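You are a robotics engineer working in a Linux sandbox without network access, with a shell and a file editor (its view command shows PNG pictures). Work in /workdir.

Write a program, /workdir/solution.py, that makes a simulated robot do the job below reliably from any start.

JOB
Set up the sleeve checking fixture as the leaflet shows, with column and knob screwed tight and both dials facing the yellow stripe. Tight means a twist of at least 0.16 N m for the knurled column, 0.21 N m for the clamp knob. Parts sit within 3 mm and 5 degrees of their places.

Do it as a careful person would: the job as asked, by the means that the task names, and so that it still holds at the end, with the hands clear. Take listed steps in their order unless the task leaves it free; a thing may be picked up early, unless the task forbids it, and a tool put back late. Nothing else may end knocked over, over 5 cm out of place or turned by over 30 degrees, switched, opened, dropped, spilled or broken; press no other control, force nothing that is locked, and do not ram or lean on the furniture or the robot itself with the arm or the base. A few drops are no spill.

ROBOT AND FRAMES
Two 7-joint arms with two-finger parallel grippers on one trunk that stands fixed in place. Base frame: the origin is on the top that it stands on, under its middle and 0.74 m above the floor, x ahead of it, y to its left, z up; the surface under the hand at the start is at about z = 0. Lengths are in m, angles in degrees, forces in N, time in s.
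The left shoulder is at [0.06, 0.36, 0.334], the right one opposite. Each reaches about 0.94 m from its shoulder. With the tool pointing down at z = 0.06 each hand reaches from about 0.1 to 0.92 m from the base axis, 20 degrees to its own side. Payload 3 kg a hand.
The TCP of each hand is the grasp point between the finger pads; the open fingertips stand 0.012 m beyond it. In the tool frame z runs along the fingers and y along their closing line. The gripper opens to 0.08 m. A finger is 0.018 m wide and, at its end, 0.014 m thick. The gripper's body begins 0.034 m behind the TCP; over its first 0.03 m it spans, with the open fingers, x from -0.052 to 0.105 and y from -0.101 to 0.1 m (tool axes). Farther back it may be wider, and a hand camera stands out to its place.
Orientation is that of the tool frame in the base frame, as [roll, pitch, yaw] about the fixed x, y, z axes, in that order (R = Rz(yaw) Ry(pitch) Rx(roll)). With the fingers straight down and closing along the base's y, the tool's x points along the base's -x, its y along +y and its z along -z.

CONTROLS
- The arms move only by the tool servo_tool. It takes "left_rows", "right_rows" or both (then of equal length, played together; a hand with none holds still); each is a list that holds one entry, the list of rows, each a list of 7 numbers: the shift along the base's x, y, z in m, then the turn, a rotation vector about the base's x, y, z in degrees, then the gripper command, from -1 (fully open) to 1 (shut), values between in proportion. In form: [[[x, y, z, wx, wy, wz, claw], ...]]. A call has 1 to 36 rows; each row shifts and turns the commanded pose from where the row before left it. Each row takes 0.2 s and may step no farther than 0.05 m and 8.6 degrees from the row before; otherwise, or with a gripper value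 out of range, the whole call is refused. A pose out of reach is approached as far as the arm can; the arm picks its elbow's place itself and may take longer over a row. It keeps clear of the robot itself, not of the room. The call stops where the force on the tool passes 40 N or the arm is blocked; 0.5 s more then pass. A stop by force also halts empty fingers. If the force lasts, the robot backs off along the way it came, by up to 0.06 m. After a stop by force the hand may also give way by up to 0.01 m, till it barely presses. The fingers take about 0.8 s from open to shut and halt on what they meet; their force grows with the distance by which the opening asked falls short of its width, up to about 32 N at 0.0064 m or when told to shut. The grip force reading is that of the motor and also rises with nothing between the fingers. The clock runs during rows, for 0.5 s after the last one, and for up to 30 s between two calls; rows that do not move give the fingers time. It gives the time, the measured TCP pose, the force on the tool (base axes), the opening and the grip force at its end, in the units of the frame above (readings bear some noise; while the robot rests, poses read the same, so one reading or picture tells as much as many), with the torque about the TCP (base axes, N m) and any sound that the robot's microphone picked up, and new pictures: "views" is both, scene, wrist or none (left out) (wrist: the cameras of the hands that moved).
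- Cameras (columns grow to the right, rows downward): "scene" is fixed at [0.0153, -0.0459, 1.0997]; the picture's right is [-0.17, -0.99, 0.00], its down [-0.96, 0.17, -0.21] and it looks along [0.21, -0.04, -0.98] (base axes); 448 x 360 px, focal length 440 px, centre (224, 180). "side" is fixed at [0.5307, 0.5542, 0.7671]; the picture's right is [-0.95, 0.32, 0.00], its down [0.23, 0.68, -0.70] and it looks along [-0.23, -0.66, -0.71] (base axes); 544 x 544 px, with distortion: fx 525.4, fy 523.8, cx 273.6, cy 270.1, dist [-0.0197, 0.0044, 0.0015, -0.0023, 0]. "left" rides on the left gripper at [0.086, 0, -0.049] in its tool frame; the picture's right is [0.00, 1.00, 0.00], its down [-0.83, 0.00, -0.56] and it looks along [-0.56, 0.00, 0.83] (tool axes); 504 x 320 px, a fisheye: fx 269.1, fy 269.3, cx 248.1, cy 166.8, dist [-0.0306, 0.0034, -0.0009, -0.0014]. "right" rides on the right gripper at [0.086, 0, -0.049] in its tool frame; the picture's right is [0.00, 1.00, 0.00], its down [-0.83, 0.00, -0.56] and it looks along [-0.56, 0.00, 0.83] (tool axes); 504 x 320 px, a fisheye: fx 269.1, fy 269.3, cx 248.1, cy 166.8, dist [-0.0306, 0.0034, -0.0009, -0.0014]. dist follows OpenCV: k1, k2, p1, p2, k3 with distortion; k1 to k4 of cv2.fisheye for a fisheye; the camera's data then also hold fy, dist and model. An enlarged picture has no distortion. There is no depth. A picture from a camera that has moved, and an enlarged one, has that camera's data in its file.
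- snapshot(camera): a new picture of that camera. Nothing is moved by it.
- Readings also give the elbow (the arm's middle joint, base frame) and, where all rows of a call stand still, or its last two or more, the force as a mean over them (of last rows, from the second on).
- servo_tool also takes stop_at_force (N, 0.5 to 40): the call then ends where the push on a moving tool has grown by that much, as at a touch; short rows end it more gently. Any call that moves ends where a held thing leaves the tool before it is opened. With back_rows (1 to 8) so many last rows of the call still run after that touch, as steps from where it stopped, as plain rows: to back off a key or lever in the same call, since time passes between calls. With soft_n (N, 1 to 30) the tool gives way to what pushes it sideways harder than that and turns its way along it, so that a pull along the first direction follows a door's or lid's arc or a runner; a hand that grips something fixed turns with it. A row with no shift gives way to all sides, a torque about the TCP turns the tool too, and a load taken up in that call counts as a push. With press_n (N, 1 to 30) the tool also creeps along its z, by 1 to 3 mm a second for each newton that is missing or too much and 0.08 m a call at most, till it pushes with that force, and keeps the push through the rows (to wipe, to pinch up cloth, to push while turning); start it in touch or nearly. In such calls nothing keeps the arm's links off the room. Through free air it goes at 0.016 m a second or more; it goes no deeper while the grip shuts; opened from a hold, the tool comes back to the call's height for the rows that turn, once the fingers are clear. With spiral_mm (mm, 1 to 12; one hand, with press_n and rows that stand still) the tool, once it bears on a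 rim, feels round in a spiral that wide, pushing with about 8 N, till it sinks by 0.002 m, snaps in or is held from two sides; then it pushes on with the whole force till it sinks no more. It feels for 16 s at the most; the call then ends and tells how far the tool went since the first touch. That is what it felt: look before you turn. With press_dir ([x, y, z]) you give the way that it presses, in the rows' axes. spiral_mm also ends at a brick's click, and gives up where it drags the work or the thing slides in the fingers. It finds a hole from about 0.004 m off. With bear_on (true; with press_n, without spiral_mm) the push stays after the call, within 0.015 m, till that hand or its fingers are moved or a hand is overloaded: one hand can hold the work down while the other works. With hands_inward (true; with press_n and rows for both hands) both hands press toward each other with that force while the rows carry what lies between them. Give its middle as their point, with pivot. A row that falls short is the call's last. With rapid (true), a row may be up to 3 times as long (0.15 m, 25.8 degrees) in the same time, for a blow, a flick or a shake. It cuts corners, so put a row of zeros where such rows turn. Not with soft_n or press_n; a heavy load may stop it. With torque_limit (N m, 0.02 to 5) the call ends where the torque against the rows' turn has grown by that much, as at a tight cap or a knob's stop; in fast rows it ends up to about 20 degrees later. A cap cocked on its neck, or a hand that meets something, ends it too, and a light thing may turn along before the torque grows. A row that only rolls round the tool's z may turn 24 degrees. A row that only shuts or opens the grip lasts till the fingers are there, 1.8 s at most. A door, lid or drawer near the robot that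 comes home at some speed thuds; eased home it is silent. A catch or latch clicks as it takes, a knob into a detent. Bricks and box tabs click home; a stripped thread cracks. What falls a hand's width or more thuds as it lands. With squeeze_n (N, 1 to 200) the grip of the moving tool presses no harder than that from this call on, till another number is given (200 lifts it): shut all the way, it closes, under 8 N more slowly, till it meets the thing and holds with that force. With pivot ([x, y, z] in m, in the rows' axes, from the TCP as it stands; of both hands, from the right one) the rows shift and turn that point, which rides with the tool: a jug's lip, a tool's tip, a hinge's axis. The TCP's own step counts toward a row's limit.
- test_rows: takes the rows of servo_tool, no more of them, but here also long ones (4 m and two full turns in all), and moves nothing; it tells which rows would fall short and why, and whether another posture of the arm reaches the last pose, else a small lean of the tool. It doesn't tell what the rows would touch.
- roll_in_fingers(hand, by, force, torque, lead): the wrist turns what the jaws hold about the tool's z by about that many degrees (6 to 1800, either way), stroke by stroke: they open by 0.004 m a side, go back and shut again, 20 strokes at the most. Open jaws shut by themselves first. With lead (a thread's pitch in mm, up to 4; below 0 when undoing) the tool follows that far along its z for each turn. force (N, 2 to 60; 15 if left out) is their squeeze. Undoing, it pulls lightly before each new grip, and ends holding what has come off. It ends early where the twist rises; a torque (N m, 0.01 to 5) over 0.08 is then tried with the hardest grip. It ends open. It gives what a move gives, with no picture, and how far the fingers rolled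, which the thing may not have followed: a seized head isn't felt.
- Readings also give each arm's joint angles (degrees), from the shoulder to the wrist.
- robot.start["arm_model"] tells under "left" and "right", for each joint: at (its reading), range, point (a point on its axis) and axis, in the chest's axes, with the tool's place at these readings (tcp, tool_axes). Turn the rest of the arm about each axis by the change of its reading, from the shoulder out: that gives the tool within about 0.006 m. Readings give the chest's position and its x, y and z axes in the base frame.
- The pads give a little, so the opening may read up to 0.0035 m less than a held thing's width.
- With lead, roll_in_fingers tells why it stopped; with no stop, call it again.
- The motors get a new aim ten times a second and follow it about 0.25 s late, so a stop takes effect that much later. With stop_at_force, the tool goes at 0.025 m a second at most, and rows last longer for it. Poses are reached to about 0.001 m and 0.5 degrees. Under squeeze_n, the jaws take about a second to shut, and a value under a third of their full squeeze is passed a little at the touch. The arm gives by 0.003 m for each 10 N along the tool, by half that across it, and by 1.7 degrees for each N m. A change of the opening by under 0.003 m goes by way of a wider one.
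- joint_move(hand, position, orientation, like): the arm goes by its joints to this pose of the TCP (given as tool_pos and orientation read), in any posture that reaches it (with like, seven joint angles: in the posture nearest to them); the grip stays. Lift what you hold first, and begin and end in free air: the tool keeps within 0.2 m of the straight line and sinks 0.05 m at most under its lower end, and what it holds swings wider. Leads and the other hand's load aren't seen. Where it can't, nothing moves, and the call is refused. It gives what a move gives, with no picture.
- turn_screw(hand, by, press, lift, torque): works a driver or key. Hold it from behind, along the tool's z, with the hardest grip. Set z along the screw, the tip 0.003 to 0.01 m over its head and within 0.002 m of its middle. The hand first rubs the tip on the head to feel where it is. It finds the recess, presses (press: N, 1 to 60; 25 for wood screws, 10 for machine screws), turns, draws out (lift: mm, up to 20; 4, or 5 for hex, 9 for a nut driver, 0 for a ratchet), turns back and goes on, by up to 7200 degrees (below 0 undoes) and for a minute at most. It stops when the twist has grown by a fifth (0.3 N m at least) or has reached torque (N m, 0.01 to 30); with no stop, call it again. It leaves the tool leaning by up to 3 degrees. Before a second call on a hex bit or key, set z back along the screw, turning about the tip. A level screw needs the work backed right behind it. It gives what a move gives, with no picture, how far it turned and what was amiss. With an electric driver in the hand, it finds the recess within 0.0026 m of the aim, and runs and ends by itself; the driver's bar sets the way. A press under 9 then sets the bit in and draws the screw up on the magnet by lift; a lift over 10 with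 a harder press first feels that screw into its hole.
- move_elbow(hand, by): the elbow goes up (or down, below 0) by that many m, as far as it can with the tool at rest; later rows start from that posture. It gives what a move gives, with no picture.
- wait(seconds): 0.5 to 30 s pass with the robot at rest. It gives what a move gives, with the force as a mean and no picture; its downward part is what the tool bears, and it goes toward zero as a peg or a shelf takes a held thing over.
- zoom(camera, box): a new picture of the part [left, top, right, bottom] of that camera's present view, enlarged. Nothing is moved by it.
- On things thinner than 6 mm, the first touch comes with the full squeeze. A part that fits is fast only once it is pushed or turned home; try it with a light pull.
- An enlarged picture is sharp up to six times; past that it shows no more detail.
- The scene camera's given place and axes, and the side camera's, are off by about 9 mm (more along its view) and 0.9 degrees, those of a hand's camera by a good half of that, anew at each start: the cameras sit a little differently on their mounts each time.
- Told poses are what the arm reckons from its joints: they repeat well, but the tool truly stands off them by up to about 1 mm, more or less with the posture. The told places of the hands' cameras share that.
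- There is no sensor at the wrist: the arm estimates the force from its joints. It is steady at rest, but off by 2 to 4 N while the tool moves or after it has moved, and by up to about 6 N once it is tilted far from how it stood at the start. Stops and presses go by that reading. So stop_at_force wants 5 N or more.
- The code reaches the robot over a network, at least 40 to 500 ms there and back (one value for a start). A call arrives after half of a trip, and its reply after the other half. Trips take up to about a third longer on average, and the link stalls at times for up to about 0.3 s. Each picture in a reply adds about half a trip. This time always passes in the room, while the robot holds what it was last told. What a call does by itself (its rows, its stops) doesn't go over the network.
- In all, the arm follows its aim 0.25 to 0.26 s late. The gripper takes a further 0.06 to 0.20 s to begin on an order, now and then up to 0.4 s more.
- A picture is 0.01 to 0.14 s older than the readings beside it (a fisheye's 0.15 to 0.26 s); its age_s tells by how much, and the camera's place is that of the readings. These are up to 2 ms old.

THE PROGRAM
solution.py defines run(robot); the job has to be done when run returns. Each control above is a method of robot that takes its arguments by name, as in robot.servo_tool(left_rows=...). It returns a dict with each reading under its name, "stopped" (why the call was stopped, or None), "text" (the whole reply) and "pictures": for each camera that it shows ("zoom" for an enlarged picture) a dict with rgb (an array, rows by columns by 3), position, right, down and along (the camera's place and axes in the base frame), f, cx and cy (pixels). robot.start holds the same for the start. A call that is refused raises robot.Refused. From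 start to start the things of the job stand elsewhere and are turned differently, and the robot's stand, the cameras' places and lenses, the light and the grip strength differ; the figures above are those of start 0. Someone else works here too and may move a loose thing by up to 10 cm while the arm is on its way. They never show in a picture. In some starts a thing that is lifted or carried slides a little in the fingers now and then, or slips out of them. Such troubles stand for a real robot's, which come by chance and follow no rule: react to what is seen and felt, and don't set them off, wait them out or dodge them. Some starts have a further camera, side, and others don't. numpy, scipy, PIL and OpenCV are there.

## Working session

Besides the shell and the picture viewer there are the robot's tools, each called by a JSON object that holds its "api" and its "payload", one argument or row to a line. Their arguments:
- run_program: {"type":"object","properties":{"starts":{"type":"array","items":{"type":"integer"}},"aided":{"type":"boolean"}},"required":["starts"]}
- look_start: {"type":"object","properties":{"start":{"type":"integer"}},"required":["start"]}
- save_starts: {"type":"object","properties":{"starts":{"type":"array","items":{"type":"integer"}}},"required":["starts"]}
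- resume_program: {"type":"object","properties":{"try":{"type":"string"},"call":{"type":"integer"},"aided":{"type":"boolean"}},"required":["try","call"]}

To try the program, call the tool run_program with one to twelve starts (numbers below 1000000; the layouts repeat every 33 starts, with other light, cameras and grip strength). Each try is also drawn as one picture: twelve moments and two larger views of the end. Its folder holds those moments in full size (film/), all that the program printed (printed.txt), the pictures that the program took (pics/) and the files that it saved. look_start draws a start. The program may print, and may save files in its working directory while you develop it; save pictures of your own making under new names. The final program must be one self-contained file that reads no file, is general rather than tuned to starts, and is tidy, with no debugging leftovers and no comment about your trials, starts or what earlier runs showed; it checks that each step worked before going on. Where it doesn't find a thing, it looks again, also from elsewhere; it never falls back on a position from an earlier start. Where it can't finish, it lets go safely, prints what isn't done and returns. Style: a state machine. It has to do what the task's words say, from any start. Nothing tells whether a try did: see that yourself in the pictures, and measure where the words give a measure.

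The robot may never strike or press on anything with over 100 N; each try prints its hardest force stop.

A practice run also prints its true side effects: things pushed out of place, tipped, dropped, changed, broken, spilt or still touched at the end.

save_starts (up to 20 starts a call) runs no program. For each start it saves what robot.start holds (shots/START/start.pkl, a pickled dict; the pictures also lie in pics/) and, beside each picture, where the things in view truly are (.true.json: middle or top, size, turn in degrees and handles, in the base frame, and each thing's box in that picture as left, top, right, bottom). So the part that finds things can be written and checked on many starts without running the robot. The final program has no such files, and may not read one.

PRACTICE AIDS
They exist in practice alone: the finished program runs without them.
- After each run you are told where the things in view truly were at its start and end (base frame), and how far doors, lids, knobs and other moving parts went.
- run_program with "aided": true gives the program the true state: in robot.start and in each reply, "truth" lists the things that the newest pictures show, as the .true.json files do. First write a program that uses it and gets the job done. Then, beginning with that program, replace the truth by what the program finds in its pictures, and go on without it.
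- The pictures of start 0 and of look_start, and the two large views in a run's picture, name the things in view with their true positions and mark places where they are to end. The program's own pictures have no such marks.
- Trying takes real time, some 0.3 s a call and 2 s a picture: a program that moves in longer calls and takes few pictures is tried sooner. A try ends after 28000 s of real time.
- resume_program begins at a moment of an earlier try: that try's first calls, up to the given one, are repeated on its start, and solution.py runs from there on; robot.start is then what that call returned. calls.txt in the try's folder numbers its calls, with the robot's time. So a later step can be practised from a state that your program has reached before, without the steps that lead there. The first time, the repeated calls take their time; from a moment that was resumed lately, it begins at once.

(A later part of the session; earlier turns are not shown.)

View /workdir/tmp/m0.png

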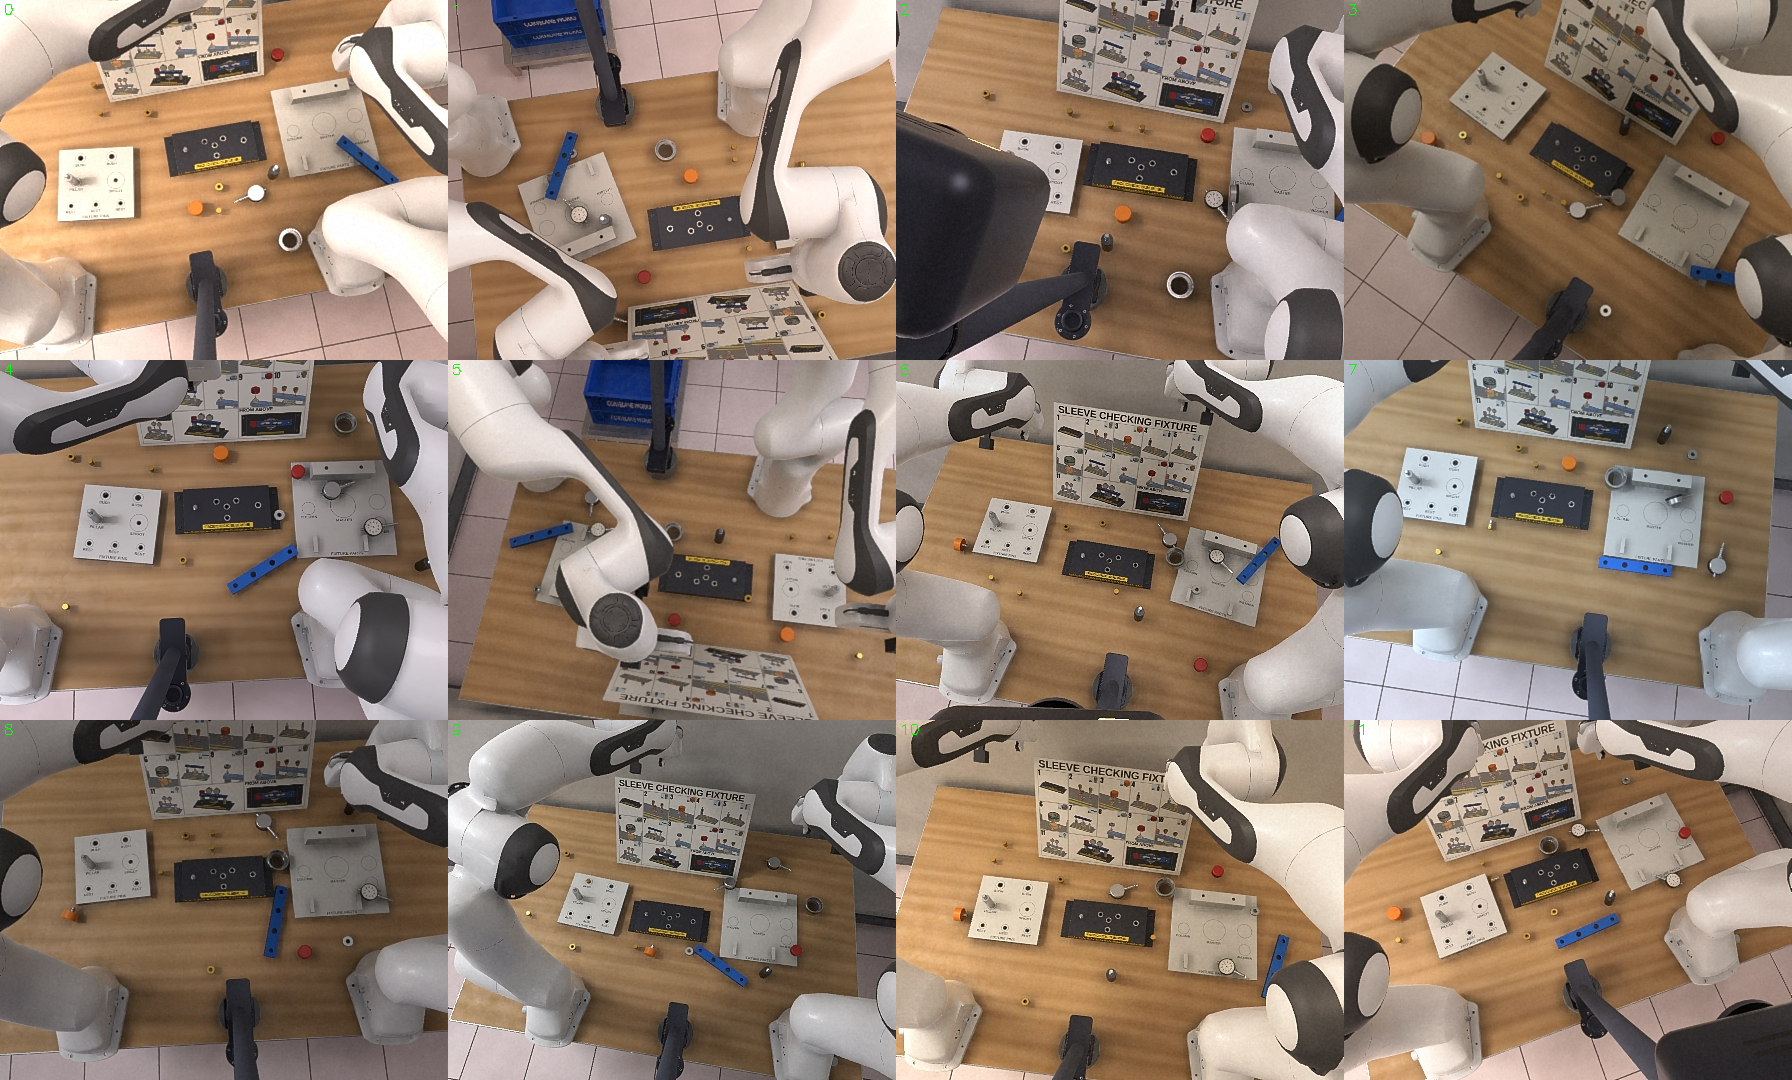

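```bash
cd /workdir; ls runs/003_start0 runs/003_start0/*; python3 - <<'E'
import json,glob,collections
D=collections.defaultdict(list)
for i in range(33):
    th={}
    for f in glob.glob(f'shots/{i}/pics/*.true.json'):
        for t in json.load(open(f))['things']:
            th[(t['name'],tuple(t['centre']))]=t
    for t in th.values(): D[t['name']].append((i,t))
for n,l in D.items():
    print(n,len(l),l[0][1]['size'], set(k for _,t in l for k in t))
    for i,t in l: print('  ',i,t['centre'],t['yaw'],t['tilt'],t['foot_top_z'], t['size'] if t['size']!=l[0][1]['size'] else '')
E
```

```text
runs/003_start0/calls.txt
runs/003_start0/film.png
runs/003_start0/printed.txt
runs/003_start0/solution.py

runs/003_start0:
calls.txt
film
film.png
pics
printed.txt
solution.py

runs/003_start0/film:
00_0s.png
01_0s.png
02_0s.png
03_0s.png
04_0s.png
05_0s.png
06_1s.png
07_1s.png
08_1s.png
09_1s.png
10_1s.png
11_1s.png

runs/003_start0/pics:
000_left.json
000_left.png
000_right.json
000_right.png
000_scene.json
000_scene.png
000_side.json
000_side.png
001_zoom.json
001_zoom.png
002_zoom.json
002_zoom.png
003_zoom.json
003_zoom.png
004_zoom.json
004_zoom.png
005_zoom.json
005_zoom.png
rest button 98 [0.014, 0.014, 0.024] {'name', 'box', 'tilt', 'foot_top_z', 'size', 'yaw', 'centre'}
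   0 [0.171, -0.06, 0.012] -28.0 0 [0.0, 0.024] 
   0 [0.483, 0.202, 0.012] 168.0 0 [0.0, 0.024] 
   0 [0.565, 0.208, 0.012] -107.0 0 [0.0, 0.024] 
   1 [0.42, 0.285, 0.012] 46.0 0 [0.0, 0.024] 
   1 [0.154, 0.292, 0.012] -2.0 0 [0.0, 0.024] 
   1 [0.187, 0.289, 0.012] -146.0 0 [0.0, 0.024] 
   2 [0.393, -0.067, 0.012] -140.0 0 [0.0, 0.024] 
   2 [0.409, 0.113, 0.012] 86.0 0 [0.0, 0.024] 
   2 [0.39, 0.009, 0.012] -66.0 0 [0.0, 0.024] 
   3 [0.214, 0.207, 0.012] 50.0 0 [0.0, 0.024] 
   3 [0.217, 0.149, 0.012] 19.0 0 [0.0, 0.024] 
   3 [0.189, 0.325, 0.012] -129.0 0 [0.0, 0.024] 
   4 [0.476, 0.204, 0.012] 136.0 0 [0.0, 0.024] 
   4 [0.45, 0.052, 0.012] -84.0 0 [0.0, 0.024] 
   4 [0.119, 0.254, 0.012] 59.0 0 [0.0, 0.024] 
   5 [0.179, 0.507, 0.012] 66.0 0 [0.0, 0.024] 
   5 [0.191, 0.401, 0.012] -70.0 0 [0.0, 0.024] 
   5 [0.497, 0.576, 0.012] 139.0 0 [0.0, 0.024] 
   6 [0.204, 0.296, 0.012] -120.0 0 [0.0, 0.024] 
   6 [0.233, 0.385, 0.012] 101.0 0 [0.0, 0.024] 
   6 [0.254, 0.034, 0.012] -80.0 0 [0.0, 0.024] 
   7 [0.26, 0.293, 0.007] -89.0 90 [-0.003, 0.017] 
   7 [0.434, 0.201, 0.012] -151.0 0 [0.0, 0.024] 
   7 [0.171, 0.408, 0.012] 28.0 0 [0.0, 0.024] 
   8 [0.362, 0.181, 0.012] -87.0 0 [0.0, 0.024] 
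   8 [0.462, 0.042, 0.012] -26.0 0 [0.0, 0.024] 
   8 [0.42, 0.045, 0.012] -20.0 0 [0.0, 0.024] 
   9 [0.232, 0.162, 0.012] 115.0 0 [0.0, 0.024] 
   9 [0.287, 0.529, 0.012] -122.0 0 [0.0, 0.024] 
   9 [0.428, 0.361, 0.017] 53.0 10 [0.003, 0.03] 
   10 [0.541, 0.307, 0.012] -92.0 0 [0.0, 0.024] 
   10 [0.485, 0.328, 0.012] 44.0 0 [0.0, 0.024] 
   10 [0.304, -0.156, 0.018] 136.0 0 [0.006, 0.03] 
   11 [0.383, 0.124, 0.007] 0.0 90 [-0.001, 0.015] 
   11 [0.438, 0.142, 0.012] -57.0 0 [0.0, 0.024] 
   11 [0.295, 0.417, 0.012] 118.0 0 [0.0, 0.024] 
   12 [0.469, 0.064, 0.012] 95.0 0 [0.0, 0.024] 
   12 [0.211, 0.245, 0.012] -78.0 0 [0.0, 0.024] 
   12 [0.429, -0.112, 0.012] -157.0 0 [0.0, 0.024] 
   13 [0.432, 0.173, 0.012] -163.0 0 [0.0, 0.024] 
   13 [0.156, 0.076, 0.012] -67.0 0 [0.0, 0.024] 
   13 [0.269, 0.071, 0.012] 70.0 0 [0.0, 0.024] 
   14 [0.223, 0.312, 0.012] -47.0 0 [0.0, 0.024] 
   14 [0.19, 0.116, 0.012] 51.0 0 [0.0, 0.024] 
   14 [0.223, 0.1, 0.012] 7.0 0 [0.0, 0.024] 
   15 [0.158, 0.202, 0.012] -37.0 0 [0.0, 0.024] 
   15 [0.159, 0.092, 0.012] 163.0 0 [0.0, 0.024] 
   15 [0.216, 0.502, 0.012] 121.0 0 [0.0, 0.024] 
   16 [0.527, 0.494, 0.012] 122.0 0 [0.0, 0.024] 
   16 [0.471, 0.385, 0.012] 122.0 0 [0.0, 0.024] 
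   16 [0.206, 0.371, 0.012] -167.0 0 [0.0, 0.024] 
   17 [0.136, -0.028, 0.012] 111.0 0 [0.0, 0.024] 
   17 [0.461, 0.057, 0.007] 94.0 90 [-0.001, 0.015] 
   17 [0.557, 0.182, 0.012] -110.0 0 [0.0, 0.024] 
   18 [0.215, 0.033, 0.012] 92.0 0 [0.0, 0.024] 
   18 [0.544, 0.352, 0.012] -113.0 0 [0.0, 0.024] 
   18 [0.454, 0.116, 0.012] 45.0 0 [0.0, 0.024] 
   19 [0.184, 0.245, 0.012] 137.0 0 [0.0, 0.024] 
   19 [0.212, 0.149, 0.012] 142.0 0 [0.0, 0.024] 
   19 [0.495, 0.225, 0.012] -53.0 0 [0.0, 0.024] 
   20 [0.236, 0.302, 0.012] 157.0 0 [0.0, 0.024] 
   20 [0.357, 0.194, 0.018] 66.0 0 [0.006, 0.03] 
   20 [0.138, 0.1, 0.012] -7.0 0 [0.0, 0.024] 
   21 [0.456, 0.111, 0.012] 77.0 0 [0.0, 0.024] 
   21 [0.374, 0.241, 0.012] 38.0 0 [0.0, 0.024] 
   21 [0.254, 0.056, 0.012] -158.0 0 [0.0, 0.024] 
   22 [0.128, 0.183, 0.012] 171.0 0 [0.0, 0.024] 
   22 [0.253, 0.243, 0.012] 2.0 0 [0.0, 0.024] 
   22 [0.046, 0.212, 0.012] -41.0 0 [0.0, 0.024] 
   23 [0.521, 0.392, 0.012] 44.0 0 [0.0, 0.024] 
   23 [0.105, 0.239, 0.012] 78.0 0 [0.0, 0.024] 
   24 [0.505, 0.359, 0.012] 42.0 0 [0.0, 0.024] 
   24 [0.251, 0.046, 0.012] -70.0 0 [0.0, 0.024] 
   24 [0.485, 0.198, 0.012] -31.0 0 [0.0, 0.024] 
   25 [0.222, 0.547, 0.012] 109.0 0 [0.0, 0.024] 
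   25 [0.422, 0.181, 0.012] -43.0 0 [0.0, 0.024] 
   25 [0.531, 0.422, 0.012] -165.0 0 [0.0, 0.024] 
   26 [0.379, 0.016, 0.012] -156.0 0 [0.0, 0.024] 
   26 [0.349, -0.137, 0.012] -140.0 0 [0.0, 0.024] 
   26 [0.381, -0.119, 0.012] -79.0 0 [0.0, 0.024] 
   27 [0.48, 0.391, 0.012] -42.0 0 [0.0, 0.024] 
   27 [0.458, 0.297, 0.012] 148.0 0 [0.0, 0.024] 
   27 [0.193, 0.055, 0.012] 112.0 0 [0.0, 0.024] 
   28 [0.218, 0.502, 0.012] 148.0 0 [0.0, 0.024] 
   28 [0.198, 0.186, 0.012] -43.0 0 [0.0, 0.024] 
   28 [0.112, 0.249, 0.012] -19.0 0 [0.0, 0.024] 
   29 [0.131, 0.124, 0.012] -151.0 0 [0.0, 0.024] 
   29 [0.198, -0.029, 0.012] 161.0 0 [0.0, 0.024] 
   29 [0.247, 0.008, 0.012] -171.0 0 [0.0, 0.024] 
   30 [0.144, 0.093, 0.012] 107.0 0 [0.0, 0.024] 
   30 [0.445, 0.082, 0.012] -109.0 0 [0.0, 0.024] 
   30 [0.474, 0.266, 0.012] 158.0 0 [0.0, 0.024] 
   31 [0.481, -0.144, 0.012] -13.0 0 [0.0, 0.024] 
   31 [0.447, -0.168, 0.007] -11.0 90 [-0.001, 0.015] 
   31 [0.504, 0.154, 0.012] 68.0 0 [0.0, 0.024] 
   32 [0.208, 0.295, 0.007] -89.0 90 [-0.003, 0.017] 
   32 [0.2, 0.152, 0.012] 104.0 0 [0.0, 0.024] 
   32 [0.166, -0.017, 0.012] 131.0 0 [0.0, 0.024] 
centring spigot 33 [0.037, 0.037, 0.034] {'name', 'box', 'tilt', 'foot_top_z', 'size', 'yaw', 'centre'}
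   0 [0.187, -0.004, 0.017] -80.0 0 [0.0, 0.034] 
   1 [0.215, 0.167, 0.017] -84.0 0 [0.0, 0.034] 
   2 [0.17, -0.057, 0.017] -118.0 0 [0.0, 0.034] 
   3 [0.174, 0.537, 0.017] 11.0 0 [0.0, 0.034] 
   4 [0.477, -0.123, 0.017] -147.0 0 [0.0, 0.034] 
   5 [0.467, 0.392, 0.017] 118.0 0 [0.0, 0.034] 
   6 [0.315, 0.5, 0.019] -180.0 90 [-0.006, 0.043] 
   7 [0.446, 0.115, 0.017] 37.0 0 [0.0, 0.034] 
   8 [0.264, 0.409, 0.019] 67.0 90 [-0.006, 0.043] 
   9 [0.227, 0.111, 0.019] -102.0 90 [-0.008, 0.045] 
   10 [0.308, 0.377, 0.019] 180.0 90 [-0.008, 0.045] 
   11 [0.369, 0.409, 0.017] -57.0 0 [0.0, 0.034] 
   12 [0.548, 0.241, 0.017] 67.0 0 [0.0, 0.034] 
   13 [0.421, 0.216, 0.019] 4.0 90 [-0.002, 0.04] 
   14 [0.087, 0.137, 0.017] 106.0 0 [0.0, 0.034] 
   15 [0.415, 0.47, 0.019] -2.0 90 [-0.006, 0.043] 
   16 [0.2, 0.543, 0.017] -111.0 0 [0.0, 0.034] 
   17 [0.48, 0.182, 0.017] 175.0 0 [0.0, 0.034] 
   18 [0.234, 0.196, 0.017] 177.0 0 [0.0, 0.034] 
   19 [0.201, -0.033, 0.017] -111.0 0 [0.0, 0.034] 
   20 [0.341, 0.492, 0.017] -159.0 0 [0.0, 0.034] 
   21 [0.228, 0.106, 0.017] -148.0 0 [0.0, 0.034] 
   22 [0.392, 0.152, 0.017] -81.0 0 [0.0, 0.034] 
   23 [0.157, 0.12, 0.017] -6.0 0 [0.0, 0.034] 
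   24 [0.536, 0.307, 0.017] 53.0 0 [0.0, 0.034] 
   25 [0.452, 0.277, 0.017] -75.0 0 [0.0, 0.034] 
   26 [0.105, 0.035, 0.017] -133.0 0 [0.0, 0.034] 
   27 [0.325, 0.434, 0.019] 170.0 90 [-0.006, 0.043] 
   28 [0.436, 0.068, 0.017] 104.0 0 [0.0, 0.034] 
   29 [0.155, 0.208, 0.017] -82.0 0 [0.0, 0.034] 
   30 [0.517, 0.348, 0.017] -142.0 0 [0.0, 0.034] 
   31 [0.211, -0.152, 0.017] -28.0 0 [0.0, 0.034] 
   32 [0.36, 0.374, 0.017] 168.0 0 [0.0, 0.034] 
guide pillar 33 [0.02, 0.02, 0.088] {'name', 'box', 'tilt', 'foot_top_z', 'size', 'yaw', 'centre'}
   0 [0.308, 0.283, 0.05] -97.0 0 [0.006, 0.094] 
   1 [0.345, 0.5, 0.05] -90.0 0 [0.006, 0.094] 
   2 [0.247, 0.209, 0.05] -89.0 0 [0.006, 0.094] 
   3 [0.384, 0.509, 0.05] -95.0 0 [0.006, 0.094] 
   4 [0.325, 0.183, 0.05] -98.0 0 [0.006, 0.094] 
   5 [0.345, 0.5, 0.05] -90.0 0 [0.006, 0.094] 
   6 [0.397, 0.418, 0.05] -90.0 0 [0.006, 0.094] 
   7 [0.345, 0.5, 0.05] -90.0 0 [0.006, 0.094] 
   8 [0.388, 0.358, 0.05] -87.0 0 [0.006, 0.094] 
   9 [0.367, 0.376, 0.05] -94.0 0 [0.006, 0.094] 
   10 [0.345, 0.3, 0.05] -90.0 0 [0.006, 0.094] 
   11 [0.31, 0.285, 0.05] -87.0 0 [0.006, 0.094] 
   12 [0.345, 0.25, 0.05] -90.0 0 [0.006, 0.094] 
   13 [0.341, 0.39, 0.05] -85.0 0 [0.006, 0.094] 
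   14 [0.365, 0.383, 0.05] -90.0 0 [0.006, 0.094] 
   15 [0.346, 0.389, 0.05] -94.0 0 [0.006, 0.094] 
   16 [0.345, 0.5, 0.05] -90.0 0 [0.006, 0.094] 
   17 [0.345, 0.2, 0.05] -90.0 0 [0.006, 0.094] 
   18 [0.358, 0.409, 0.05] -93.0 0 [0.006, 0.094] 
   19 [0.347, 0.289, 0.05] -95.0 0 [0.006, 0.094] 
   20 [0.381, 0.379, 0.05] -88.0 0 [0.006, 0.094] 
   21 [0.386, 0.434, 0.05] -106.0 0 [0.006, 0.094] 
   22 [0.323, 0.432, 0.05] -98.0 0 [0.006, 0.094] 
   23 [0.345, 0.4, 0.05] -90.0 0 [0.006, 0.094] 
   24 [0.345, 0.3, 0.05] -90.0 0 [0.006, 0.094] 
   25 [0.36, 0.483, 0.05] -83.0 0 [0.006, 0.094] 
   26 [0.293, 0.199, 0.05] -93.0 0 [0.006, 0.094] 
   27 [0.332, 0.352, 0.05] -101.0 0 [0.006, 0.094] 
   28 [0.351, 0.38, 0.05] -77.0 0 [0.006, 0.094] 
   29 [0.404, 0.384, 0.05] -86.0 0 [0.006, 0.094] 
   30 [0.307, 0.389, 0.05] -97.0 0 [0.006, 0.094] 
   31 [0.345, 0.2, 0.05] -90.0 0 [0.006, 0.094] 
   32 [0.331, 0.29, 0.05] -90.0 0 [0.006, 0.094] 
master sleeve 33 [0.056, 0.056, 0.03] {'name', 'box', 'tilt', 'foot_top_z', 'size', 'yaw', 'centre'}
   0 [0.067, -0.219, 0.015] 56.0 0 [0.0, 0.03] 
   1 [0.137, 0.113, 0.015] -20.0 0 [0.0, 0.03] 
   2 [0.035, -0.2, 0.015] 174.0 0 [0.0, 0.03] 
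   3 [0.395, -0.338, 0.015] 40.0 0 [0.0, 0.03] 
   4 [0.543, -0.44, 0.015] -95.0 0 [0.0, 0.03] 
   5 [0.22, 0.065, 0.015] -143.0 0 [0.0, 0.03] 
   6 [0.382, -0.117, 0.02] 43.0 11 [-0.002, 0.042] 
   7 [0.423, -0.009, 0.023] -112.0 0 [0.008, 0.038] 
   8 [0.372, -0.12, 0.019] 59.0 9 [-0.002, 0.04] 
   9 [0.455, -0.386, 0.015] -62.0 0 [0.0, 0.03] 
   10 [0.454, -0.178, 0.019] 82.0 9 [-0.001, 0.039] 
   11 [0.424, -0.053, 0.015] -162.0 0 [0.0, 0.03] 
   12 [0.452, -0.211, 0.015] 156.0 0 [0.0, 0.03] 
   13 [0.398, -0.221, 0.023] -16.0 0 [0.008, 0.038] 
   14 [0.246, -0.401, 0.015] -91.0 0 [0.0, 0.03] 
   15 [0.331, -0.192, 0.023] 61.0 0 [0.008, 0.038] 
   16 [0.346, -0.303, 0.015] 94.0 0 [0.0, 0.03] 
   17 [0.084, -0.474, 0.015] 129.0 0 [0.0, 0.03] 
   18 [0.081, -0.093, 0.015] 54.0 0 [0.0, 0.03] 
   19 [0.37, -0.241, 0.021] 40.0 13 [-0.002, 0.044] 
   20 [0.277, -0.167, 0.023] 51.0 0 [0.008, 0.038] 
   21 [0.462, -0.036, 0.015] 25.0 0 [0.0, 0.03] 
   22 [0.109, 0.058, 0.015] -116.0 0 [0.0, 0.03] 
   23 [0.202, -0.362, 0.021] -147.0 13 [-0.002, 0.044] 
   24 [0.31, -0.535, 0.015] -108.0 0 [0.0, 0.03] 
   25 [0.446, 0.104, 0.015] 103.0 0 [0.0, 0.03] 
   26 [0.412, -0.57, 0.02] -79.0 10 [0.0, 0.04] 
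   27 [0.34, -0.202, 0.023] -103.0 0 [0.008, 0.038] 
   28 [0.573, -0.221, 0.015] 178.0 0 [0.0, 0.03] 
   29 [0.46, -0.127, 0.019] 105.0 9 [-0.001, 0.039] 
   30 [0.454, -0.069, 0.015] 99.0 0 [0.0, 0.03] 
   31 [0.129, -0.226, 0.015] -111.0 0 [0.0, 0.03] 
   32 [0.415, -0.164, 0.018] -38.0 7 [-0.001, 0.037] 
gauge bridge 33 [0.184, 0.028, 0.012] {'name', 'box', 'tilt', 'foot_top_z', 'size', 'yaw', 'centre'}
   0 [0.227, -0.458, 0.017] -139.0 8 [0.0, 0.034] 
   1 [0.135, -0.161, 0.018] 156.0 4 [0.005, 0.031] 
   2 [0.193, -0.519, 0.014] 154.0 5 [0.0, 0.027] 
   3 [0.272, -0.284, 0.012] -68.0 4 [0.0, 0.023] 
   4 [0.185, -0.207, 0.01] -61.0 3 [0.0, 0.02] 
   5 [0.269, -0.311, 0.011] 111.0 3 [0.0, 0.023] 
   6 [0.422, -0.358, 0.014] -35.0 0 [0.008, 0.02] 
   7 [0.205, -0.088, 0.006] -89.0 0 [0.0, 0.012] 
   8 [0.218, -0.106, 0.009] 166.0 13 [0.0, 0.018] 
   9 [0.216, -0.108, 0.006] -118.0 0 [0.0, 0.012] 
   10 [0.267, -0.495, 0.006] 164.0 0 [0.0, 0.012] 
   11 [0.154, -0.073, 0.006] -85.0 0 [0.0, 0.012] 
   12 [0.19, -0.183, 0.006] -132.0 0 [0.0, 0.012] 
   13 [0.198, -0.081, 0.006] -129.0 0 [0.0, 0.012] 
   14 [0.137, -0.14, 0.015] 6.0 9 [0.0, 0.029] 
   15 [0.203, -0.266, 0.012] -112.0 7 [0.0, 0.023] 
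   16 [0.198, 0.194, 0.006] 100.0 0 [0.0, 0.012] 
   17 [0.228, -0.324, 0.014] -168.0 0 [0.008, 0.02] 
   18 [0.214, -0.311, 0.011] -90.0 22 [0.0, 0.022] 
   19 [0.176, -0.129, 0.006] -153.0 0 [0.0, 0.012] 
   20 [0.181, -0.04, 0.006] -29.0 0 [0.0, 0.012] 
   21 [0.183, -0.214, 0.015] 45.0 5 [0.0, 0.029] 
   22 [0.211, -0.299, 0.018] 74.0 7 [0.002, 0.035] 
   23 [0.155, -0.05, 0.006] 76.0 0 [0.0, 0.012] 
   24 [0.475, -0.354, 0.014] 75.0 0 [0.008, 0.02] 
   25 [0.167, -0.043, 0.016] -61.0 25 [0.0, 0.032] 
   26 [0.206, -0.073, 0.006] -97.0 0 [0.0, 0.012] 
   27 [0.218, -0.306, 0.014] -152.0 5 [0.0, 0.027] 
   28 [0.322, -0.183, 0.014] 81.0 0 [0.008, 0.02] 
   29 [0.262, -0.29, 0.014] 8.0 0 [0.008, 0.02] 
   30 [0.159, -0.05, 0.006] 179.0 0 [0.0, 0.012] 
   31 [0.161, -0.583, 0.012] 117.0 4 [0.0, 0.024] 
   32 [0.378, -0.497, 0.006] -18.0 0 [0.0, 0.012] 
thick washer 33 [0.026, 0.026, 0.008] {'name', 'box', 'tilt', 'foot_top_z', 'size', 'yaw', 'centre'}
   0 [0.453, -0.473, 0.012] -103.0 0 [0.008, 0.016] 
   1 [0.104, -0.132, 0.004] 2.0 0 [0.0, 0.008] 
   2 [0.5, -0.313, 0.004] -14.0 0 [0.0, 0.008] 
   3 [0.051, -0.074, 0.004] 67.0 0 [0.0, 0.008] 
   4 [0.315, -0.257, 0.01] 54.0 0 [0.006, 0.014] 
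   5 [0.426, -0.288, 0.01] -173.0 32 [-0.002, 0.022] 
   6 [0.3, -0.186, 0.012] 60.0 0 [0.008, 0.016] 
   7 [0.525, -0.206, 0.004] 66.0 0 [0.0, 0.008] 
   8 [0.157, -0.281, 0.004] -130.0 0 [0.0, 0.008] 
   9 [0.246, -0.007, 0.004] 36.0 0 [0.0, 0.008] 
   10 [0.418, -0.437, 0.012] 92.0 0 [0.008, 0.016] 
   11 [0.564, -0.353, 0.004] -149.0 0 [0.0, 0.008] 
   12 [0.473, -0.442, 0.009] -53.0 28 [-0.003, 0.022] 
   13 [0.447, 0.099, 0.004] -103.0 0 [0.0, 0.008] 
   14 [0.453, -0.373, 0.004] 83.0 0 [0.0, 0.008] 
   15 [0.429, -0.068, 0.004] 114.0 0 [0.0, 0.008] 
   16 [0.084, -0.082, 0.004] -73.0 0 [0.0, 0.008] 
   17 [0.193, -0.201, 0.004] 21.0 0 [0.0, 0.008] 
   18 [0.424, -0.388, 0.004] -53.0 0 [0.0, 0.008] 
   19 [0.284, -0.311, 0.012] 97.0 0 [0.008, 0.016] 
   20 [0.562, -0.219, 0.004] 62.0 0 [0.0, 0.008] 
   21 [0.44, -0.379, 0.004] 51.0 0 [0.0, 0.008] 
   22 [0.167, -0.029, 0.004] -176.0 0 [0.0, 0.008] 
   23 [0.327, -0.294, 0.012] -95.0 0 [0.008, 0.016] 
   24 [0.467, -0.344, 0.004] 54.0 0 [0.0, 0.008] 
   25 [0.322, -0.236, 0.012] 63.0 0 [0.008, 0.016] 
   26 [0.407, -0.178, 0.004] -21.0 0 [0.0, 0.008] 
   27 [0.479, -0.423, 0.004] 25.0 0 [0.0, 0.008] 
   28 [0.418, -0.348, 0.011] 129.0 40 [-0.004, 0.026] 
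   29 [0.455, -0.44, 0.004] -170.0 0 [0.0, 0.008] 
   30 [0.105, -0.183, 0.004] 80.0 0 [0.0, 0.008] 
   31 [0.162, -0.425, 0.012] -101.0 0 [0.008, 0.016] 
   32 [0.462, -0.317, 0.012] -7.0 0 [0.008, 0.016] 
stem bush 66 [0.02, 0.02, 0.02] {'name', 'box', 'tilt', 'foot_top_z', 'size', 'yaw', 'centre'}
   0 [0.461, 0.078, 0.01] -121.0 0 [0.0, 0.02] 
   0 [0.231, -0.071, 0.01] -106.0 0 [0.0, 0.02] 
   1 [0.229, 0.463, 0.009] -71.0 72 [-0.007, 0.026] 
   1 [0.609, 0.435, 0.01] 141.0 0 [0.0, 0.02] 
   2 [0.075, 0.053, 0.01] 162.0 0 [0.0, 0.02] 
   2 [0.423, 0.327, 0.01] -120.0 0 [0.0, 0.02] 
   3 [0.171, 0.249, 0.01] 35.0 0 [0.0, 0.02] 
   3 [0.23, 0.47, 0.01] 137.0 0 [0.0, 0.02] 
   4 [0.492, 0.253, 0.01] -86.0 0 [0.0, 0.02] 
   4 [0.215, -0.019, 0.01] 169.0 0 [0.0, 0.02] 
   5 [0.385, 0.287, 0.016] 131.0 0 [0.006, 0.026] 
   5 [0.392, 0.635, 0.01] 52.0 0 [0.0, 0.02] 
   6 [0.459, 0.111, 0.01] 112.0 0 [0.0, 0.02] 
   6 [0.427, 0.217, 0.01] 66.0 0 [0.0, 0.02] 
   7 [0.526, 0.422, 0.01] 10.0 0 [0.0, 0.02] 
   7 [0.474, 0.254, 0.01] -18.0 0 [0.0, 0.02] 
   8 [0.105, 0.063, 0.01] 32.0 0 [0.0, 0.02] 
   8 [0.459, 0.113, 0.01] -146.0 0 [0.0, 0.02] 
   9 [0.201, 0.357, 0.01] -45.0 0 [0.0, 0.02] 
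   9 [0.526, 0.467, 0.01] -168.0 0 [0.0, 0.02] 
   10 [0.447, 0.123, 0.01] 126.0 0 [0.0, 0.02] 
   10 [0.097, 0.157, 0.01] 66.0 0 [0.0, 0.02] 
   11 [0.192, 0.089, 0.01] -79.0 0 [0.0, 0.02] 
   11 [0.232, -0.003, 0.01] 144.0 0 [0.0, 0.02] 
   12 [0.224, 0.14, 0.01] -88.0 0 [0.0, 0.02] 
   12 [0.241, -0.05, 0.01] -32.0 0 [0.0, 0.02] 
   13 [0.483, 0.238, 0.01] 2.0 0 [0.0, 0.02] 
   13 [0.323, 0.456, 0.01] 86.0 0 [0.0, 0.02] 
   14 [0.442, 0.186, 0.01] -112.0 0 [0.0, 0.02] 
   14 [0.336, 0.468, 0.01] 38.0 0 [0.0, 0.02] 
   15 [0.503, 0.378, 0.01] -99.0 0 [0.0, 0.02] 
   15 [0.139, 0.142, 0.01] -147.0 0 [0.0, 0.02] 
   16 [0.464, 0.3, 0.01] 171.0 0 [0.0, 0.02] 
   16 [0.272, 0.323, 0.01] -12.0 0 [0.0, 0.02] 
   17 [0.222, -0.058, 0.01] 11.0 0 [0.0, 0.02] 
   17 [0.148, 0.116, 0.01] 77.0 0 [0.0, 0.02] 
   18 [0.151, 0.283, 0.01] -92.0 0 [0.0, 0.02] 
   18 [0.426, 0.041, 0.01] 102.0 0 [0.0, 0.02] 
   19 [0.214, 0.079, 0.01] -70.0 0 [0.0, 0.02] 
   19 [0.452, 0.049, 0.01] -30.0 0 [0.0, 0.02] 
   20 [0.223, 0.176, 0.01] -142.0 0 [0.0, 0.02] 
   20 [0.236, 0.253, 0.01] 146.0 0 [0.0, 0.02] 
   21 [0.425, 0.192, 0.01] 117.0 0 [0.0, 0.02] 
   21 [0.14, 0.129, 0.01] -137.0 0 [0.0, 0.02] 
   22 [0.396, 0.209, 0.01] -41.0 0 [0.0, 0.02] 
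   22 [0.212, 0.244, 0.01] -139.0 0 [0.0, 0.02] 
   23 [0.235, 0.193, 0.01] -97.0 0 [0.0, 0.02] 
   23 [0.233, 0.085, 0.01] 83.0 0 [0.0, 0.02] 
   24 [0.133, 0.139, 0.01] 32.0 0 [0.0, 0.02] 
   24 [0.446, 0.058, 0.01] -1.0 0 [0.0, 0.02] 
   25 [0.216, 0.622, 0.01] -174.0 0 [0.0, 0.02] 
   25 [0.193, 0.267, 0.01] -162.0 0 [0.0, 0.02] 
   26 [0.55, 0.143, 0.01] -168.0 0 [0.0, 0.02] 
   26 [0.41, 0.222, 0.01] 104.0 0 [0.0, 0.02] 
   27 [0.519, 0.318, 0.01] -123.0 0 [0.0, 0.02] 
   27 [0.159, 0.443, 0.01] 176.0 0 [0.0, 0.02] 
   28 [0.171, 0.382, 0.01] 19.0 0 [0.0, 0.02] 
   28 [0.44, 0.135, 0.01] -81.0 0 [0.0, 0.02] 
   29 [0.18, 0.385, 0.01] -72.0 0 [0.0, 0.02] 
   29 [0.294, 0.198, 0.01] -84.0 0 [0.0, 0.02] 
   30 [0.439, 0.12, 0.01] -121.0 0 [0.0, 0.02] 
   30 [0.196, 0.127, 0.01] 81.0 0 [0.0, 0.02] 
   31 [0.515, 0.192, 0.01] 4.0 0 [0.0, 0.02] 
   31 [0.204, 0.186, 0.01] 84.0 0 [0.0, 0.02] 
   32 [0.456, 0.174, 0.01] 6.0 0 [0.0, 0.02] 
   32 [0.433, -0.013, 0.01] 98.0 0 [0.0, 0.02] 
dial gauge 66 [0.044, 0.018, 0.092] {'name', 'box', 'tilt', 'foot_top_z', 'size', 'yaw', 'centre'}
   0 [0.196, -0.144, 0.009] 12.0 90 [0.0, 0.018] 
   0 [0.405, -0.554, 0.009] -85.0 90 [0.0, 0.018] 
   1 [0.533, -0.088, 0.009] -24.0 90 [0.0, 0.018] 
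   1 [0.256, -0.141, 0.017] -51.0 90 [0.008, 0.026] 
   2 [0.241, -0.298, 0.024] -19.0 72 [-0.012, 0.06] 
   2 [0.229, -0.266, 0.009] -48.0 91 [0.0, 0.019] 
   3 [0.233, 0.098, 0.009] -133.0 90 [0.0, 0.018] 
   3 [0.29, 0.056, 0.027] 29.0 116 [-0.008, 0.061] 
   4 [0.375, -0.405, 0.017] -161.0 90 [0.008, 0.026] 
   4 [0.272, -0.494, 0.017] 7.0 90 [0.008, 0.026] 
   5 [0.233, -0.132, 0.017] -167.0 90 [0.008, 0.026] 
   5 [0.152, -0.186, 0.009] -84.0 90 [0.0, 0.018] 
   6 [0.455, -0.084, 0.009] -50.0 90 [0.0, 0.018] 
   6 [0.396, -0.246, 0.017] -40.0 90 [0.008, 0.026] 
   7 [0.394, -0.179, 0.024] 93.0 72 [-0.012, 0.06] 
   7 [0.253, -0.297, 0.009] -101.0 90 [0.0, 0.018] 
   8 [0.269, -0.361, 0.017] -23.0 90 [0.008, 0.026] 
   8 [0.475, -0.106, 0.009] 125.0 90 [0.0, 0.018] 
   9 [0.594, -0.271, 0.009] 162.0 90 [0.0, 0.018] 
   9 [0.486, -0.096, 0.017] 39.0 99 [-0.003, 0.038] 
   10 [0.441, -0.059, 0.009] -155.0 90 [0.0, 0.018] 
   10 [0.239, -0.374, 0.029] -25.0 110 [0.002, 0.057] 
   11 [0.219, -0.339, 0.011] 143.0 93 [-0.001, 0.023] 
   11 [0.442, -0.169, 0.009] -16.0 90 [0.0, 0.018] 
   12 [0.412, -0.465, 0.024] -97.0 72 [-0.012, 0.06] 
   12 [0.276, -0.542, 0.009] -21.0 90 [0.0, 0.018] 
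   13 [0.242, -0.238, 0.013] 29.0 80 [-0.01, 0.037] 
   13 [0.314, -0.165, 0.017] -71.0 90 [0.008, 0.026] 
   14 [0.199, -0.064, 0.017] 42.0 90 [0.008, 0.026] 
   14 [0.188, -0.03, 0.024] 31.0 99 [-0.006, 0.054] 
   15 [0.494, -0.209, 0.009] -3.0 90 [0.0, 0.018] 
   15 [0.333, -0.326, 0.017] 12.0 90 [0.008, 0.026] 
   16 [0.447, 0.063, 0.009] 16.0 90 [0.0, 0.018] 
   16 [0.381, -0.271, 0.011] 38.0 79 [-0.01, 0.032] 
   17 [0.353, -0.265, 0.014] 94.0 91 [-0.001, 0.028] 
   17 [0.526, -0.396, 0.009] 33.0 90 [0.0, 0.018] 
   18 [0.368, -0.035, 0.031] -135.0 90 [0.022, 0.04] 
   18 [0.44, -0.071, 0.009] 62.0 90 [0.0, 0.018] 
   19 [0.341, -0.328, 0.017] -158.0 90 [0.008, 0.026] 
   19 [0.33, -0.525, 0.009] -84.0 90 [0.0, 0.018] 
   20 [0.181, -0.198, 0.025] -57.0 90 [0.016, 0.034] 
   20 [0.509, -0.165, 0.009] 73.0 90 [0.0, 0.018] 
   21 [0.473, 0.037, 0.009] 92.0 90 [0.0, 0.018] 
   21 [0.364, -0.133, 0.017] -36.0 90 [0.008, 0.026] 
   22 [0.333, -0.356, 0.012] -150.0 77 [-0.01, 0.033] 
   22 [0.311, -0.132, 0.017] 11.0 90 [0.008, 0.026] 
   23 [0.424, -0.186, 0.015] -9.0 94 [-0.003, 0.033] 
   23 [0.263, -0.163, 0.017] -48.0 90 [0.008, 0.026] 
   24 [0.458, -0.125, 0.009] 23.0 90 [0.0, 0.018] 
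   24 [0.152, -0.046, 0.009] -74.0 90 [0.0, 0.018] 
   25 [0.243, 0.136, 0.009] -126.0 90 [0.0, 0.018] 
   25 [0.422, -0.236, 0.017] 106.0 90 [0.008, 0.026] 
   26 [0.187, -0.233, 0.009] 148.0 90 [0.0, 0.018] 
   26 [0.251, -0.519, 0.017] -76.0 90 [0.008, 0.026] 
   27 [0.423, 0.124, 0.016] 121.0 101 [-0.001, 0.034] 
   27 [0.172, -0.226, 0.009] 19.0 90 [0.0, 0.018] 
   28 [0.18, -0.22, 0.009] -72.0 91 [0.0, 0.019] 
   28 [0.472, 0.001, 0.009] 86.0 90 [0.0, 0.018] 
   29 [0.425, 0.088, 0.009] 9.0 90 [0.0, 0.018] 
   29 [0.245, -0.368, 0.017] 72.0 90 [0.008, 0.026] 
   30 [0.38, -0.399, 0.009] 50.0 90 [0.0, 0.018] 
   30 [0.349, -0.249, 0.017] -157.0 90 [0.008, 0.026] 
   31 [0.291, -0.534, 0.017] 33.0 90 [0.008, 0.026] 
   31 [0.488, -0.249, 0.009] 18.0 90 [0.0, 0.018] 
   32 [0.18, -0.441, 0.016] -78.0 72 [-0.02, 0.052] 
   32 [0.275, -0.242, 0.025] 115.0 90 [0.016, 0.034] 
knurled column 33 [0.026, 0.026, 0.089] {'name', 'box', 'tilt', 'foot_top_z', 'size', 'yaw', 'centre'}
   0 [0.24, -0.213, 0.045] -146.0 0 [0.0, 0.089] 
   1 [0.294, -0.063, 0.053] -18.0 0 [0.008, 0.097] 
   2 [0.099, -0.034, 0.045] 147.0 0 [0.0, 0.089] 
   3 [0.468, 0.121, 0.045] -153.0 0 [0.0, 0.089] 
   4 [0.173, -0.583, 0.045] 65.0 0 [0.0, 0.089] 
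   5 [0.22, 0.196, 0.045] 9.0 0 [0.0, 0.089] 
   6 [0.198, -0.037, 0.045] 95.0 0 [0.0, 0.089] 
   7 [0.555, -0.121, 0.045] 133.0 0 [0.0, 0.089] 
   8 [0.511, -0.328, 0.045] -75.0 0 [0.0, 0.089] 
   9 [0.21, -0.242, 0.045] -47.0 0 [0.0, 0.089] 
   10 [0.188, -0.056, 0.045] -102.0 0 [0.0, 0.089] 
   11 [0.215, -0.16, 0.045] 51.0 0 [0.0, 0.089] 
   12 [0.19, 0.036, 0.045] 1.0 0 [0.0, 0.089] 
   13 [0.086, -0.222, 0.045] -63.0 0 [0.0, 0.089] 
   14 [0.234, 0.048, 0.045] -13.0 0 [0.0, 0.089] 
   15 [0.202, 0.053, 0.045] 132.0 0 [0.0, 0.089] 
   16 [0.464, -0.039, 0.053] 25.0 0 [0.008, 0.097] 
   17 [0.412, -0.596, 0.013] -1.0 90 [-0.004, 0.03] 
   18 [0.333, -0.188, 0.053] -23.0 0 [0.008, 0.097] 
   19 [0.497, -0.288, 0.045] -85.0 0 [0.0, 0.089] 
   20 [0.462, 0.045, 0.045] 107.0 0 [0.0, 0.089] 
   21 [0.582, -0.186, 0.045] 26.0 0 [0.0, 0.089] 
   22 [0.26, -0.05, 0.051] 103.0 0 [0.006, 0.095] 
   23 [0.346, -0.39, 0.013] 6.0 90 [-0.005, 0.031] 
   24 [0.232, -0.3, 0.053] 25.0 0 [0.008, 0.097] 
   25 [0.318, 0.007, 0.045] -46.0 0 [0.0, 0.089] 
   26 [0.285, -0.294, 0.045] -54.0 0 [0.0, 0.089] 
   27 [0.232, 0.1, 0.045] 151.0 0 [0.0, 0.089] 
   28 [0.255, -0.398, 0.045] -108.0 0 [0.0, 0.089] 
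   29 [0.16, 0.016, 0.045] 99.0 0 [0.0, 0.089] 
   30 [0.278, -0.393, 0.013] -1.0 90 [-0.005, 0.031] 
   31 [0.215, -0.212, 0.045] -180.0 0 [0.0, 0.089] 
   32 [0.211, 0.023, 0.045] 106.0 0 [0.0, 0.089] 
clamp knob 33 [0.033, 0.033, 0.019] {'name', 'box', 'tilt', 'foot_top_z', 'size', 'yaw', 'centre'}
   0 [0.565, -0.294, 0.01] -63.0 0 [0.0, 0.019] 
   1 [0.45, 0.011, 0.01] -18.0 0 [0.0, 0.019] 
   2 [0.404, -0.225, 0.01] 120.0 0 [0.0, 0.019] 
   3 [0.577, -0.098, 0.01] -9.0 0 [0.0, 0.019] 
   4 [0.422, -0.311, 0.018] -71.0 0 [0.008, 0.027] 
   5 [0.462, 0.099, 0.01] 4.0 0 [0.0, 0.019] 
   6 [0.099, -0.215, 0.01] 107.0 0 [0.0, 0.019] 
   7 [0.418, -0.303, 0.01] 38.0 0 [0.0, 0.019] 
   8 [0.136, -0.171, 0.01] 73.0 0 [0.0, 0.019] 
   9 [0.296, -0.335, 0.018] 27.0 0 [0.008, 0.027] 
   10 [0.53, -0.329, 0.01] 135.0 0 [0.0, 0.019] 
   11 [0.334, -0.446, 0.018] -178.0 0 [0.008, 0.027] 
   12 [0.329, -0.369, 0.018] 135.0 0 [0.008, 0.027] 
   13 [0.397, -0.322, 0.018] -86.0 0 [0.008, 0.027] 
   14 [0.527, -0.223, 0.01] 24.0 0 [0.0, 0.019] 
   15 [0.201, -0.424, 0.01] 172.0 0 [0.0, 0.019] 
   16 [0.583, -0.18, 0.01] -138.0 0 [0.0, 0.019] 
   17 [0.424, -0.319, 0.018] 162.0 0 [0.008, 0.027] 
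   18 [0.517, -0.242, 0.01] 134.0 0 [0.0, 0.019] 
   19 [0.18, -0.415, 0.018] -132.0 0 [0.008, 0.027] 
   20 [0.608, -0.158, 0.01] 80.0 0 [0.0, 0.019] 
   21 [0.243, -0.005, 0.01] 1.0 0 [0.0, 0.019] 
   22 [0.328, -0.082, 0.014] 20.0 18 [-0.002, 0.029] 
   23 [0.45, -0.047, 0.01] 102.0 0 [0.0, 0.019] 
   24 [0.49, -0.112, 0.01] 87.0 0 [0.0, 0.019] 
   25 [0.536, -0.168, 0.01] -100.0 0 [0.0, 0.019] 
   26 [0.345, -0.311, 0.015] 112.0 22 [-0.001, 0.031] 
   27 [0.27, -0.452, 0.01] 48.0 0 [0.0, 0.019] 
   28 [0.147, -0.138, 0.01] 119.0 0 [0.0, 0.019] 
   29 [0.311, -0.118, 0.013] -7.0 15 [-0.001, 0.027] 
   30 [0.169, -0.141, 0.01] 5.0 0 [0.0, 0.019] 
   31 [0.612, -0.405, 0.01] -92.0 0 [0.0, 0.019] 
   32 [0.173, -0.359, 0.01] 38.0 0 [0.0, 0.019] 
fixture leaflet 33 [0.42, 0.193, 0.265] {'name', 'box', 'tilt', 'foot_top_z', 'size', 'yaw', 'centre'}
   0 [0.611, -0.036, 0.133] -90.0 0 [0.0, 0.265] 
   1 [0.614, 0.17, 0.133] -90.0 0 [0.0, 0.265] 
   2 [0.553, -0.055, 0.133] -93.0 0 [0.0, 0.265] 
   3 [0.607, 0.193, 0.133] -92.0 0 [0.0, 0.265] 
   4 [0.614, -0.13, 0.133] -90.0 0 [0.0, 0.265] 
   5 [0.613, 0.198, 0.133] -90.0 0 [0.0, 0.265] 
   6 [0.614, 0.07, 0.133] -90.0 0 [0.0, 0.265] 
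   7 [0.614, 0.17, 0.133] -90.0 0 [0.0, 0.265] 
   8 [0.616, -0.005, 0.133] -89.0 0 [0.0, 0.265] 
   9 [0.615, 0.076, 0.133] -91.0 0 [0.0, 0.265] 
   10 [0.607, -0.011, 0.133] -91.0 0 [0.0, 0.265] 
   11 [0.579, 0.035, 0.133] -89.0 0 [0.0, 0.265] 
   12 [0.602, -0.133, 0.133] -90.0 0 [0.0, 0.265] 
   13 [0.614, 0.07, 0.133] -90.0 0 [0.0, 0.265] 
   14 [0.614, 0.07, 0.133] -90.0 0 [0.0, 0.265] 
   15 [0.604, 0.064, 0.133] -87.0 0 [0.0, 0.265] 
   16 [0.614, 0.17, 0.133] -90.0 0 [0.0, 0.265] 
   17 [0.604, -0.1, 0.133] -90.0 0 [0.0, 0.265] 
   18 [0.603, 0.09, 0.133] -90.0 0 [0.0, 0.265] 
   19 [0.614, -0.03, 0.133] -90.0 0 [0.0, 0.265] 
   20 [0.61, 0.112, 0.133] -91.0 0 [0.0, 0.265] 
   21 [0.615, 0.07, 0.133] -90.0 0 [0.0, 0.265] 
   22 [0.55, 0.052, 0.133] -91.0 0 [0.0, 0.265] 
   23 [0.614, 0.07, 0.133] -90.0 0 [0.0, 0.265] 
   24 [0.614, -0.03, 0.133] -90.0 0 [0.0, 0.265] 
   25 [0.612, 0.141, 0.133] -89.0 0 [0.0, 0.265] 
   26 [0.564, -0.13, 0.133] -90.0 0 [0.0, 0.265] 
   27 [0.594, 0.029, 0.133] -94.0 0 [0.0, 0.265] 
   28 [0.615, 0.07, 0.133] -90.0 0 [0.0, 0.265] 
   29 [0.617, 0.047, 0.133] -90.0 0 [0.0, 0.265] 
   30 [0.614, 0.07, 0.133] -90.0 0 [0.0, 0.265] 
   31 [0.613, -0.088, 0.133] -90.0 0 [0.0, 0.265] 
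   32 [0.603, -0.052, 0.133] -91.0 0 [0.0, 0.265] 
gauge parts board 20 [0.24, 0.244, 0.048] {'name', 'box', 'tilt', 'foot_top_z', 'size', 'yaw', 'centre'}
   0 [0.345, -0.375, 0.024] -90.0 0 [0.0, 0.048] 
   2 [0.319, -0.408, 0.024] -89.0 0 [0.0, 0.048] 
   4 [0.327, -0.414, 0.024] -91.0 0 [0.0, 0.048] 
   8 [0.345, -0.275, 0.024] -90.0 0 [0.0, 0.048] 
   9 [0.367, -0.22, 0.024] -89.0 0 [0.0, 0.048] 
   10 [0.345, -0.325, 0.024] -90.0 0 [0.0, 0.048] 
   11 [0.352, -0.343, 0.024] -86.0 0 [0.0, 0.048] 
   13 [0.375, -0.27, 0.024] -92.0 0 [0.0, 0.048] 
   15 [0.345, -0.225, 0.024] -90.0 0 [0.0, 0.048] 
   18 [0.345, -0.225, 0.024] -90.0 0 [0.0, 0.048] 
   19 [0.303, -0.357, 0.024] -107.0 0 [0.0, 0.048] 
   21 [0.345, -0.225, 0.024] -90.0 0 [0.0, 0.048] 
   22 [0.296, -0.216, 0.024] -89.0 0 [0.0, 0.048] 
   23 [0.298, -0.229, 0.024] -84.0 0 [0.0, 0.048] 
   24 [0.327, -0.321, 0.024] -92.0 0 [0.0, 0.048] 
   26 [0.293, -0.454, 0.024] -77.0 0 [0.0, 0.048] 
   28 [0.345, -0.225, 0.024] -90.0 0 [0.0, 0.048] 
   30 [0.345, -0.225, 0.024] -90.0 0 [0.0, 0.048] 
   31 [0.256, -0.428, 0.024] -89.0 0 [0.0, 0.048] 
   32 [0.345, -0.325, 0.024] -90.0 0 [0.0, 0.048] 
pin block 14 [0.19, 0.184, 0.019] {'name', 'box', 'tilt', 'foot_top_z', 'size', 'yaw', 'centre'}
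   1 [0.34, 0.45, 0.01] -90.0 0 [0.0, 0.019] 
   3 [0.375, 0.46, 0.01] -95.0 0 [0.0, 0.019] 
   5 [0.34, 0.45, 0.01] -90.0 0 [0.0, 0.019] 
   6 [0.392, 0.368, 0.01] -90.0 0 [0.0, 0.019] 
   7 [0.34, 0.45, 0.01] -90.0 0 [0.0, 0.019] 
   12 [0.34, 0.2, 0.01] -90.0 0 [0.0, 0.019] 
   14 [0.36, 0.333, 0.01] -90.0 0 [0.0, 0.019] 
   16 [0.34, 0.45, 0.01] -90.0 0 [0.0, 0.019] 
   17 [0.34, 0.15, 0.01] -90.0 0 [0.0, 0.019] 
   20 [0.378, 0.329, 0.01] -88.0 0 [0.0, 0.019] 
   23 [0.34, 0.35, 0.01] -90.0 0 [0.0, 0.019] 
   25 [0.361, 0.433, 0.01] -83.0 0 [0.0, 0.019] 
   27 [0.318, 0.303, 0.01] -101.0 0 [0.0, 0.019] 
   29 [0.402, 0.334, 0.01] -86.0 0 [0.0, 0.019] 
```

```bash
cd /workdir; cat > solution.py <<'E'
import cv2, numpy as np
def run(robot):
    robot.servo_tool(left_rows=[[[-0.03,0.005,0.004,0,0,0,-1]]*4])
    r=robot.snapshot(camera='left')
    p=r['pictures']['left']
    # mosaic onto leaflet plane later
    for y0 in range(40,300,65):
        for x0 in range(60,460,65):
            robot.zoom(camera='left',box=[x0,y0,min(x0+80,504),min(y0+80,320)])
E
```

```text
(no output)
```

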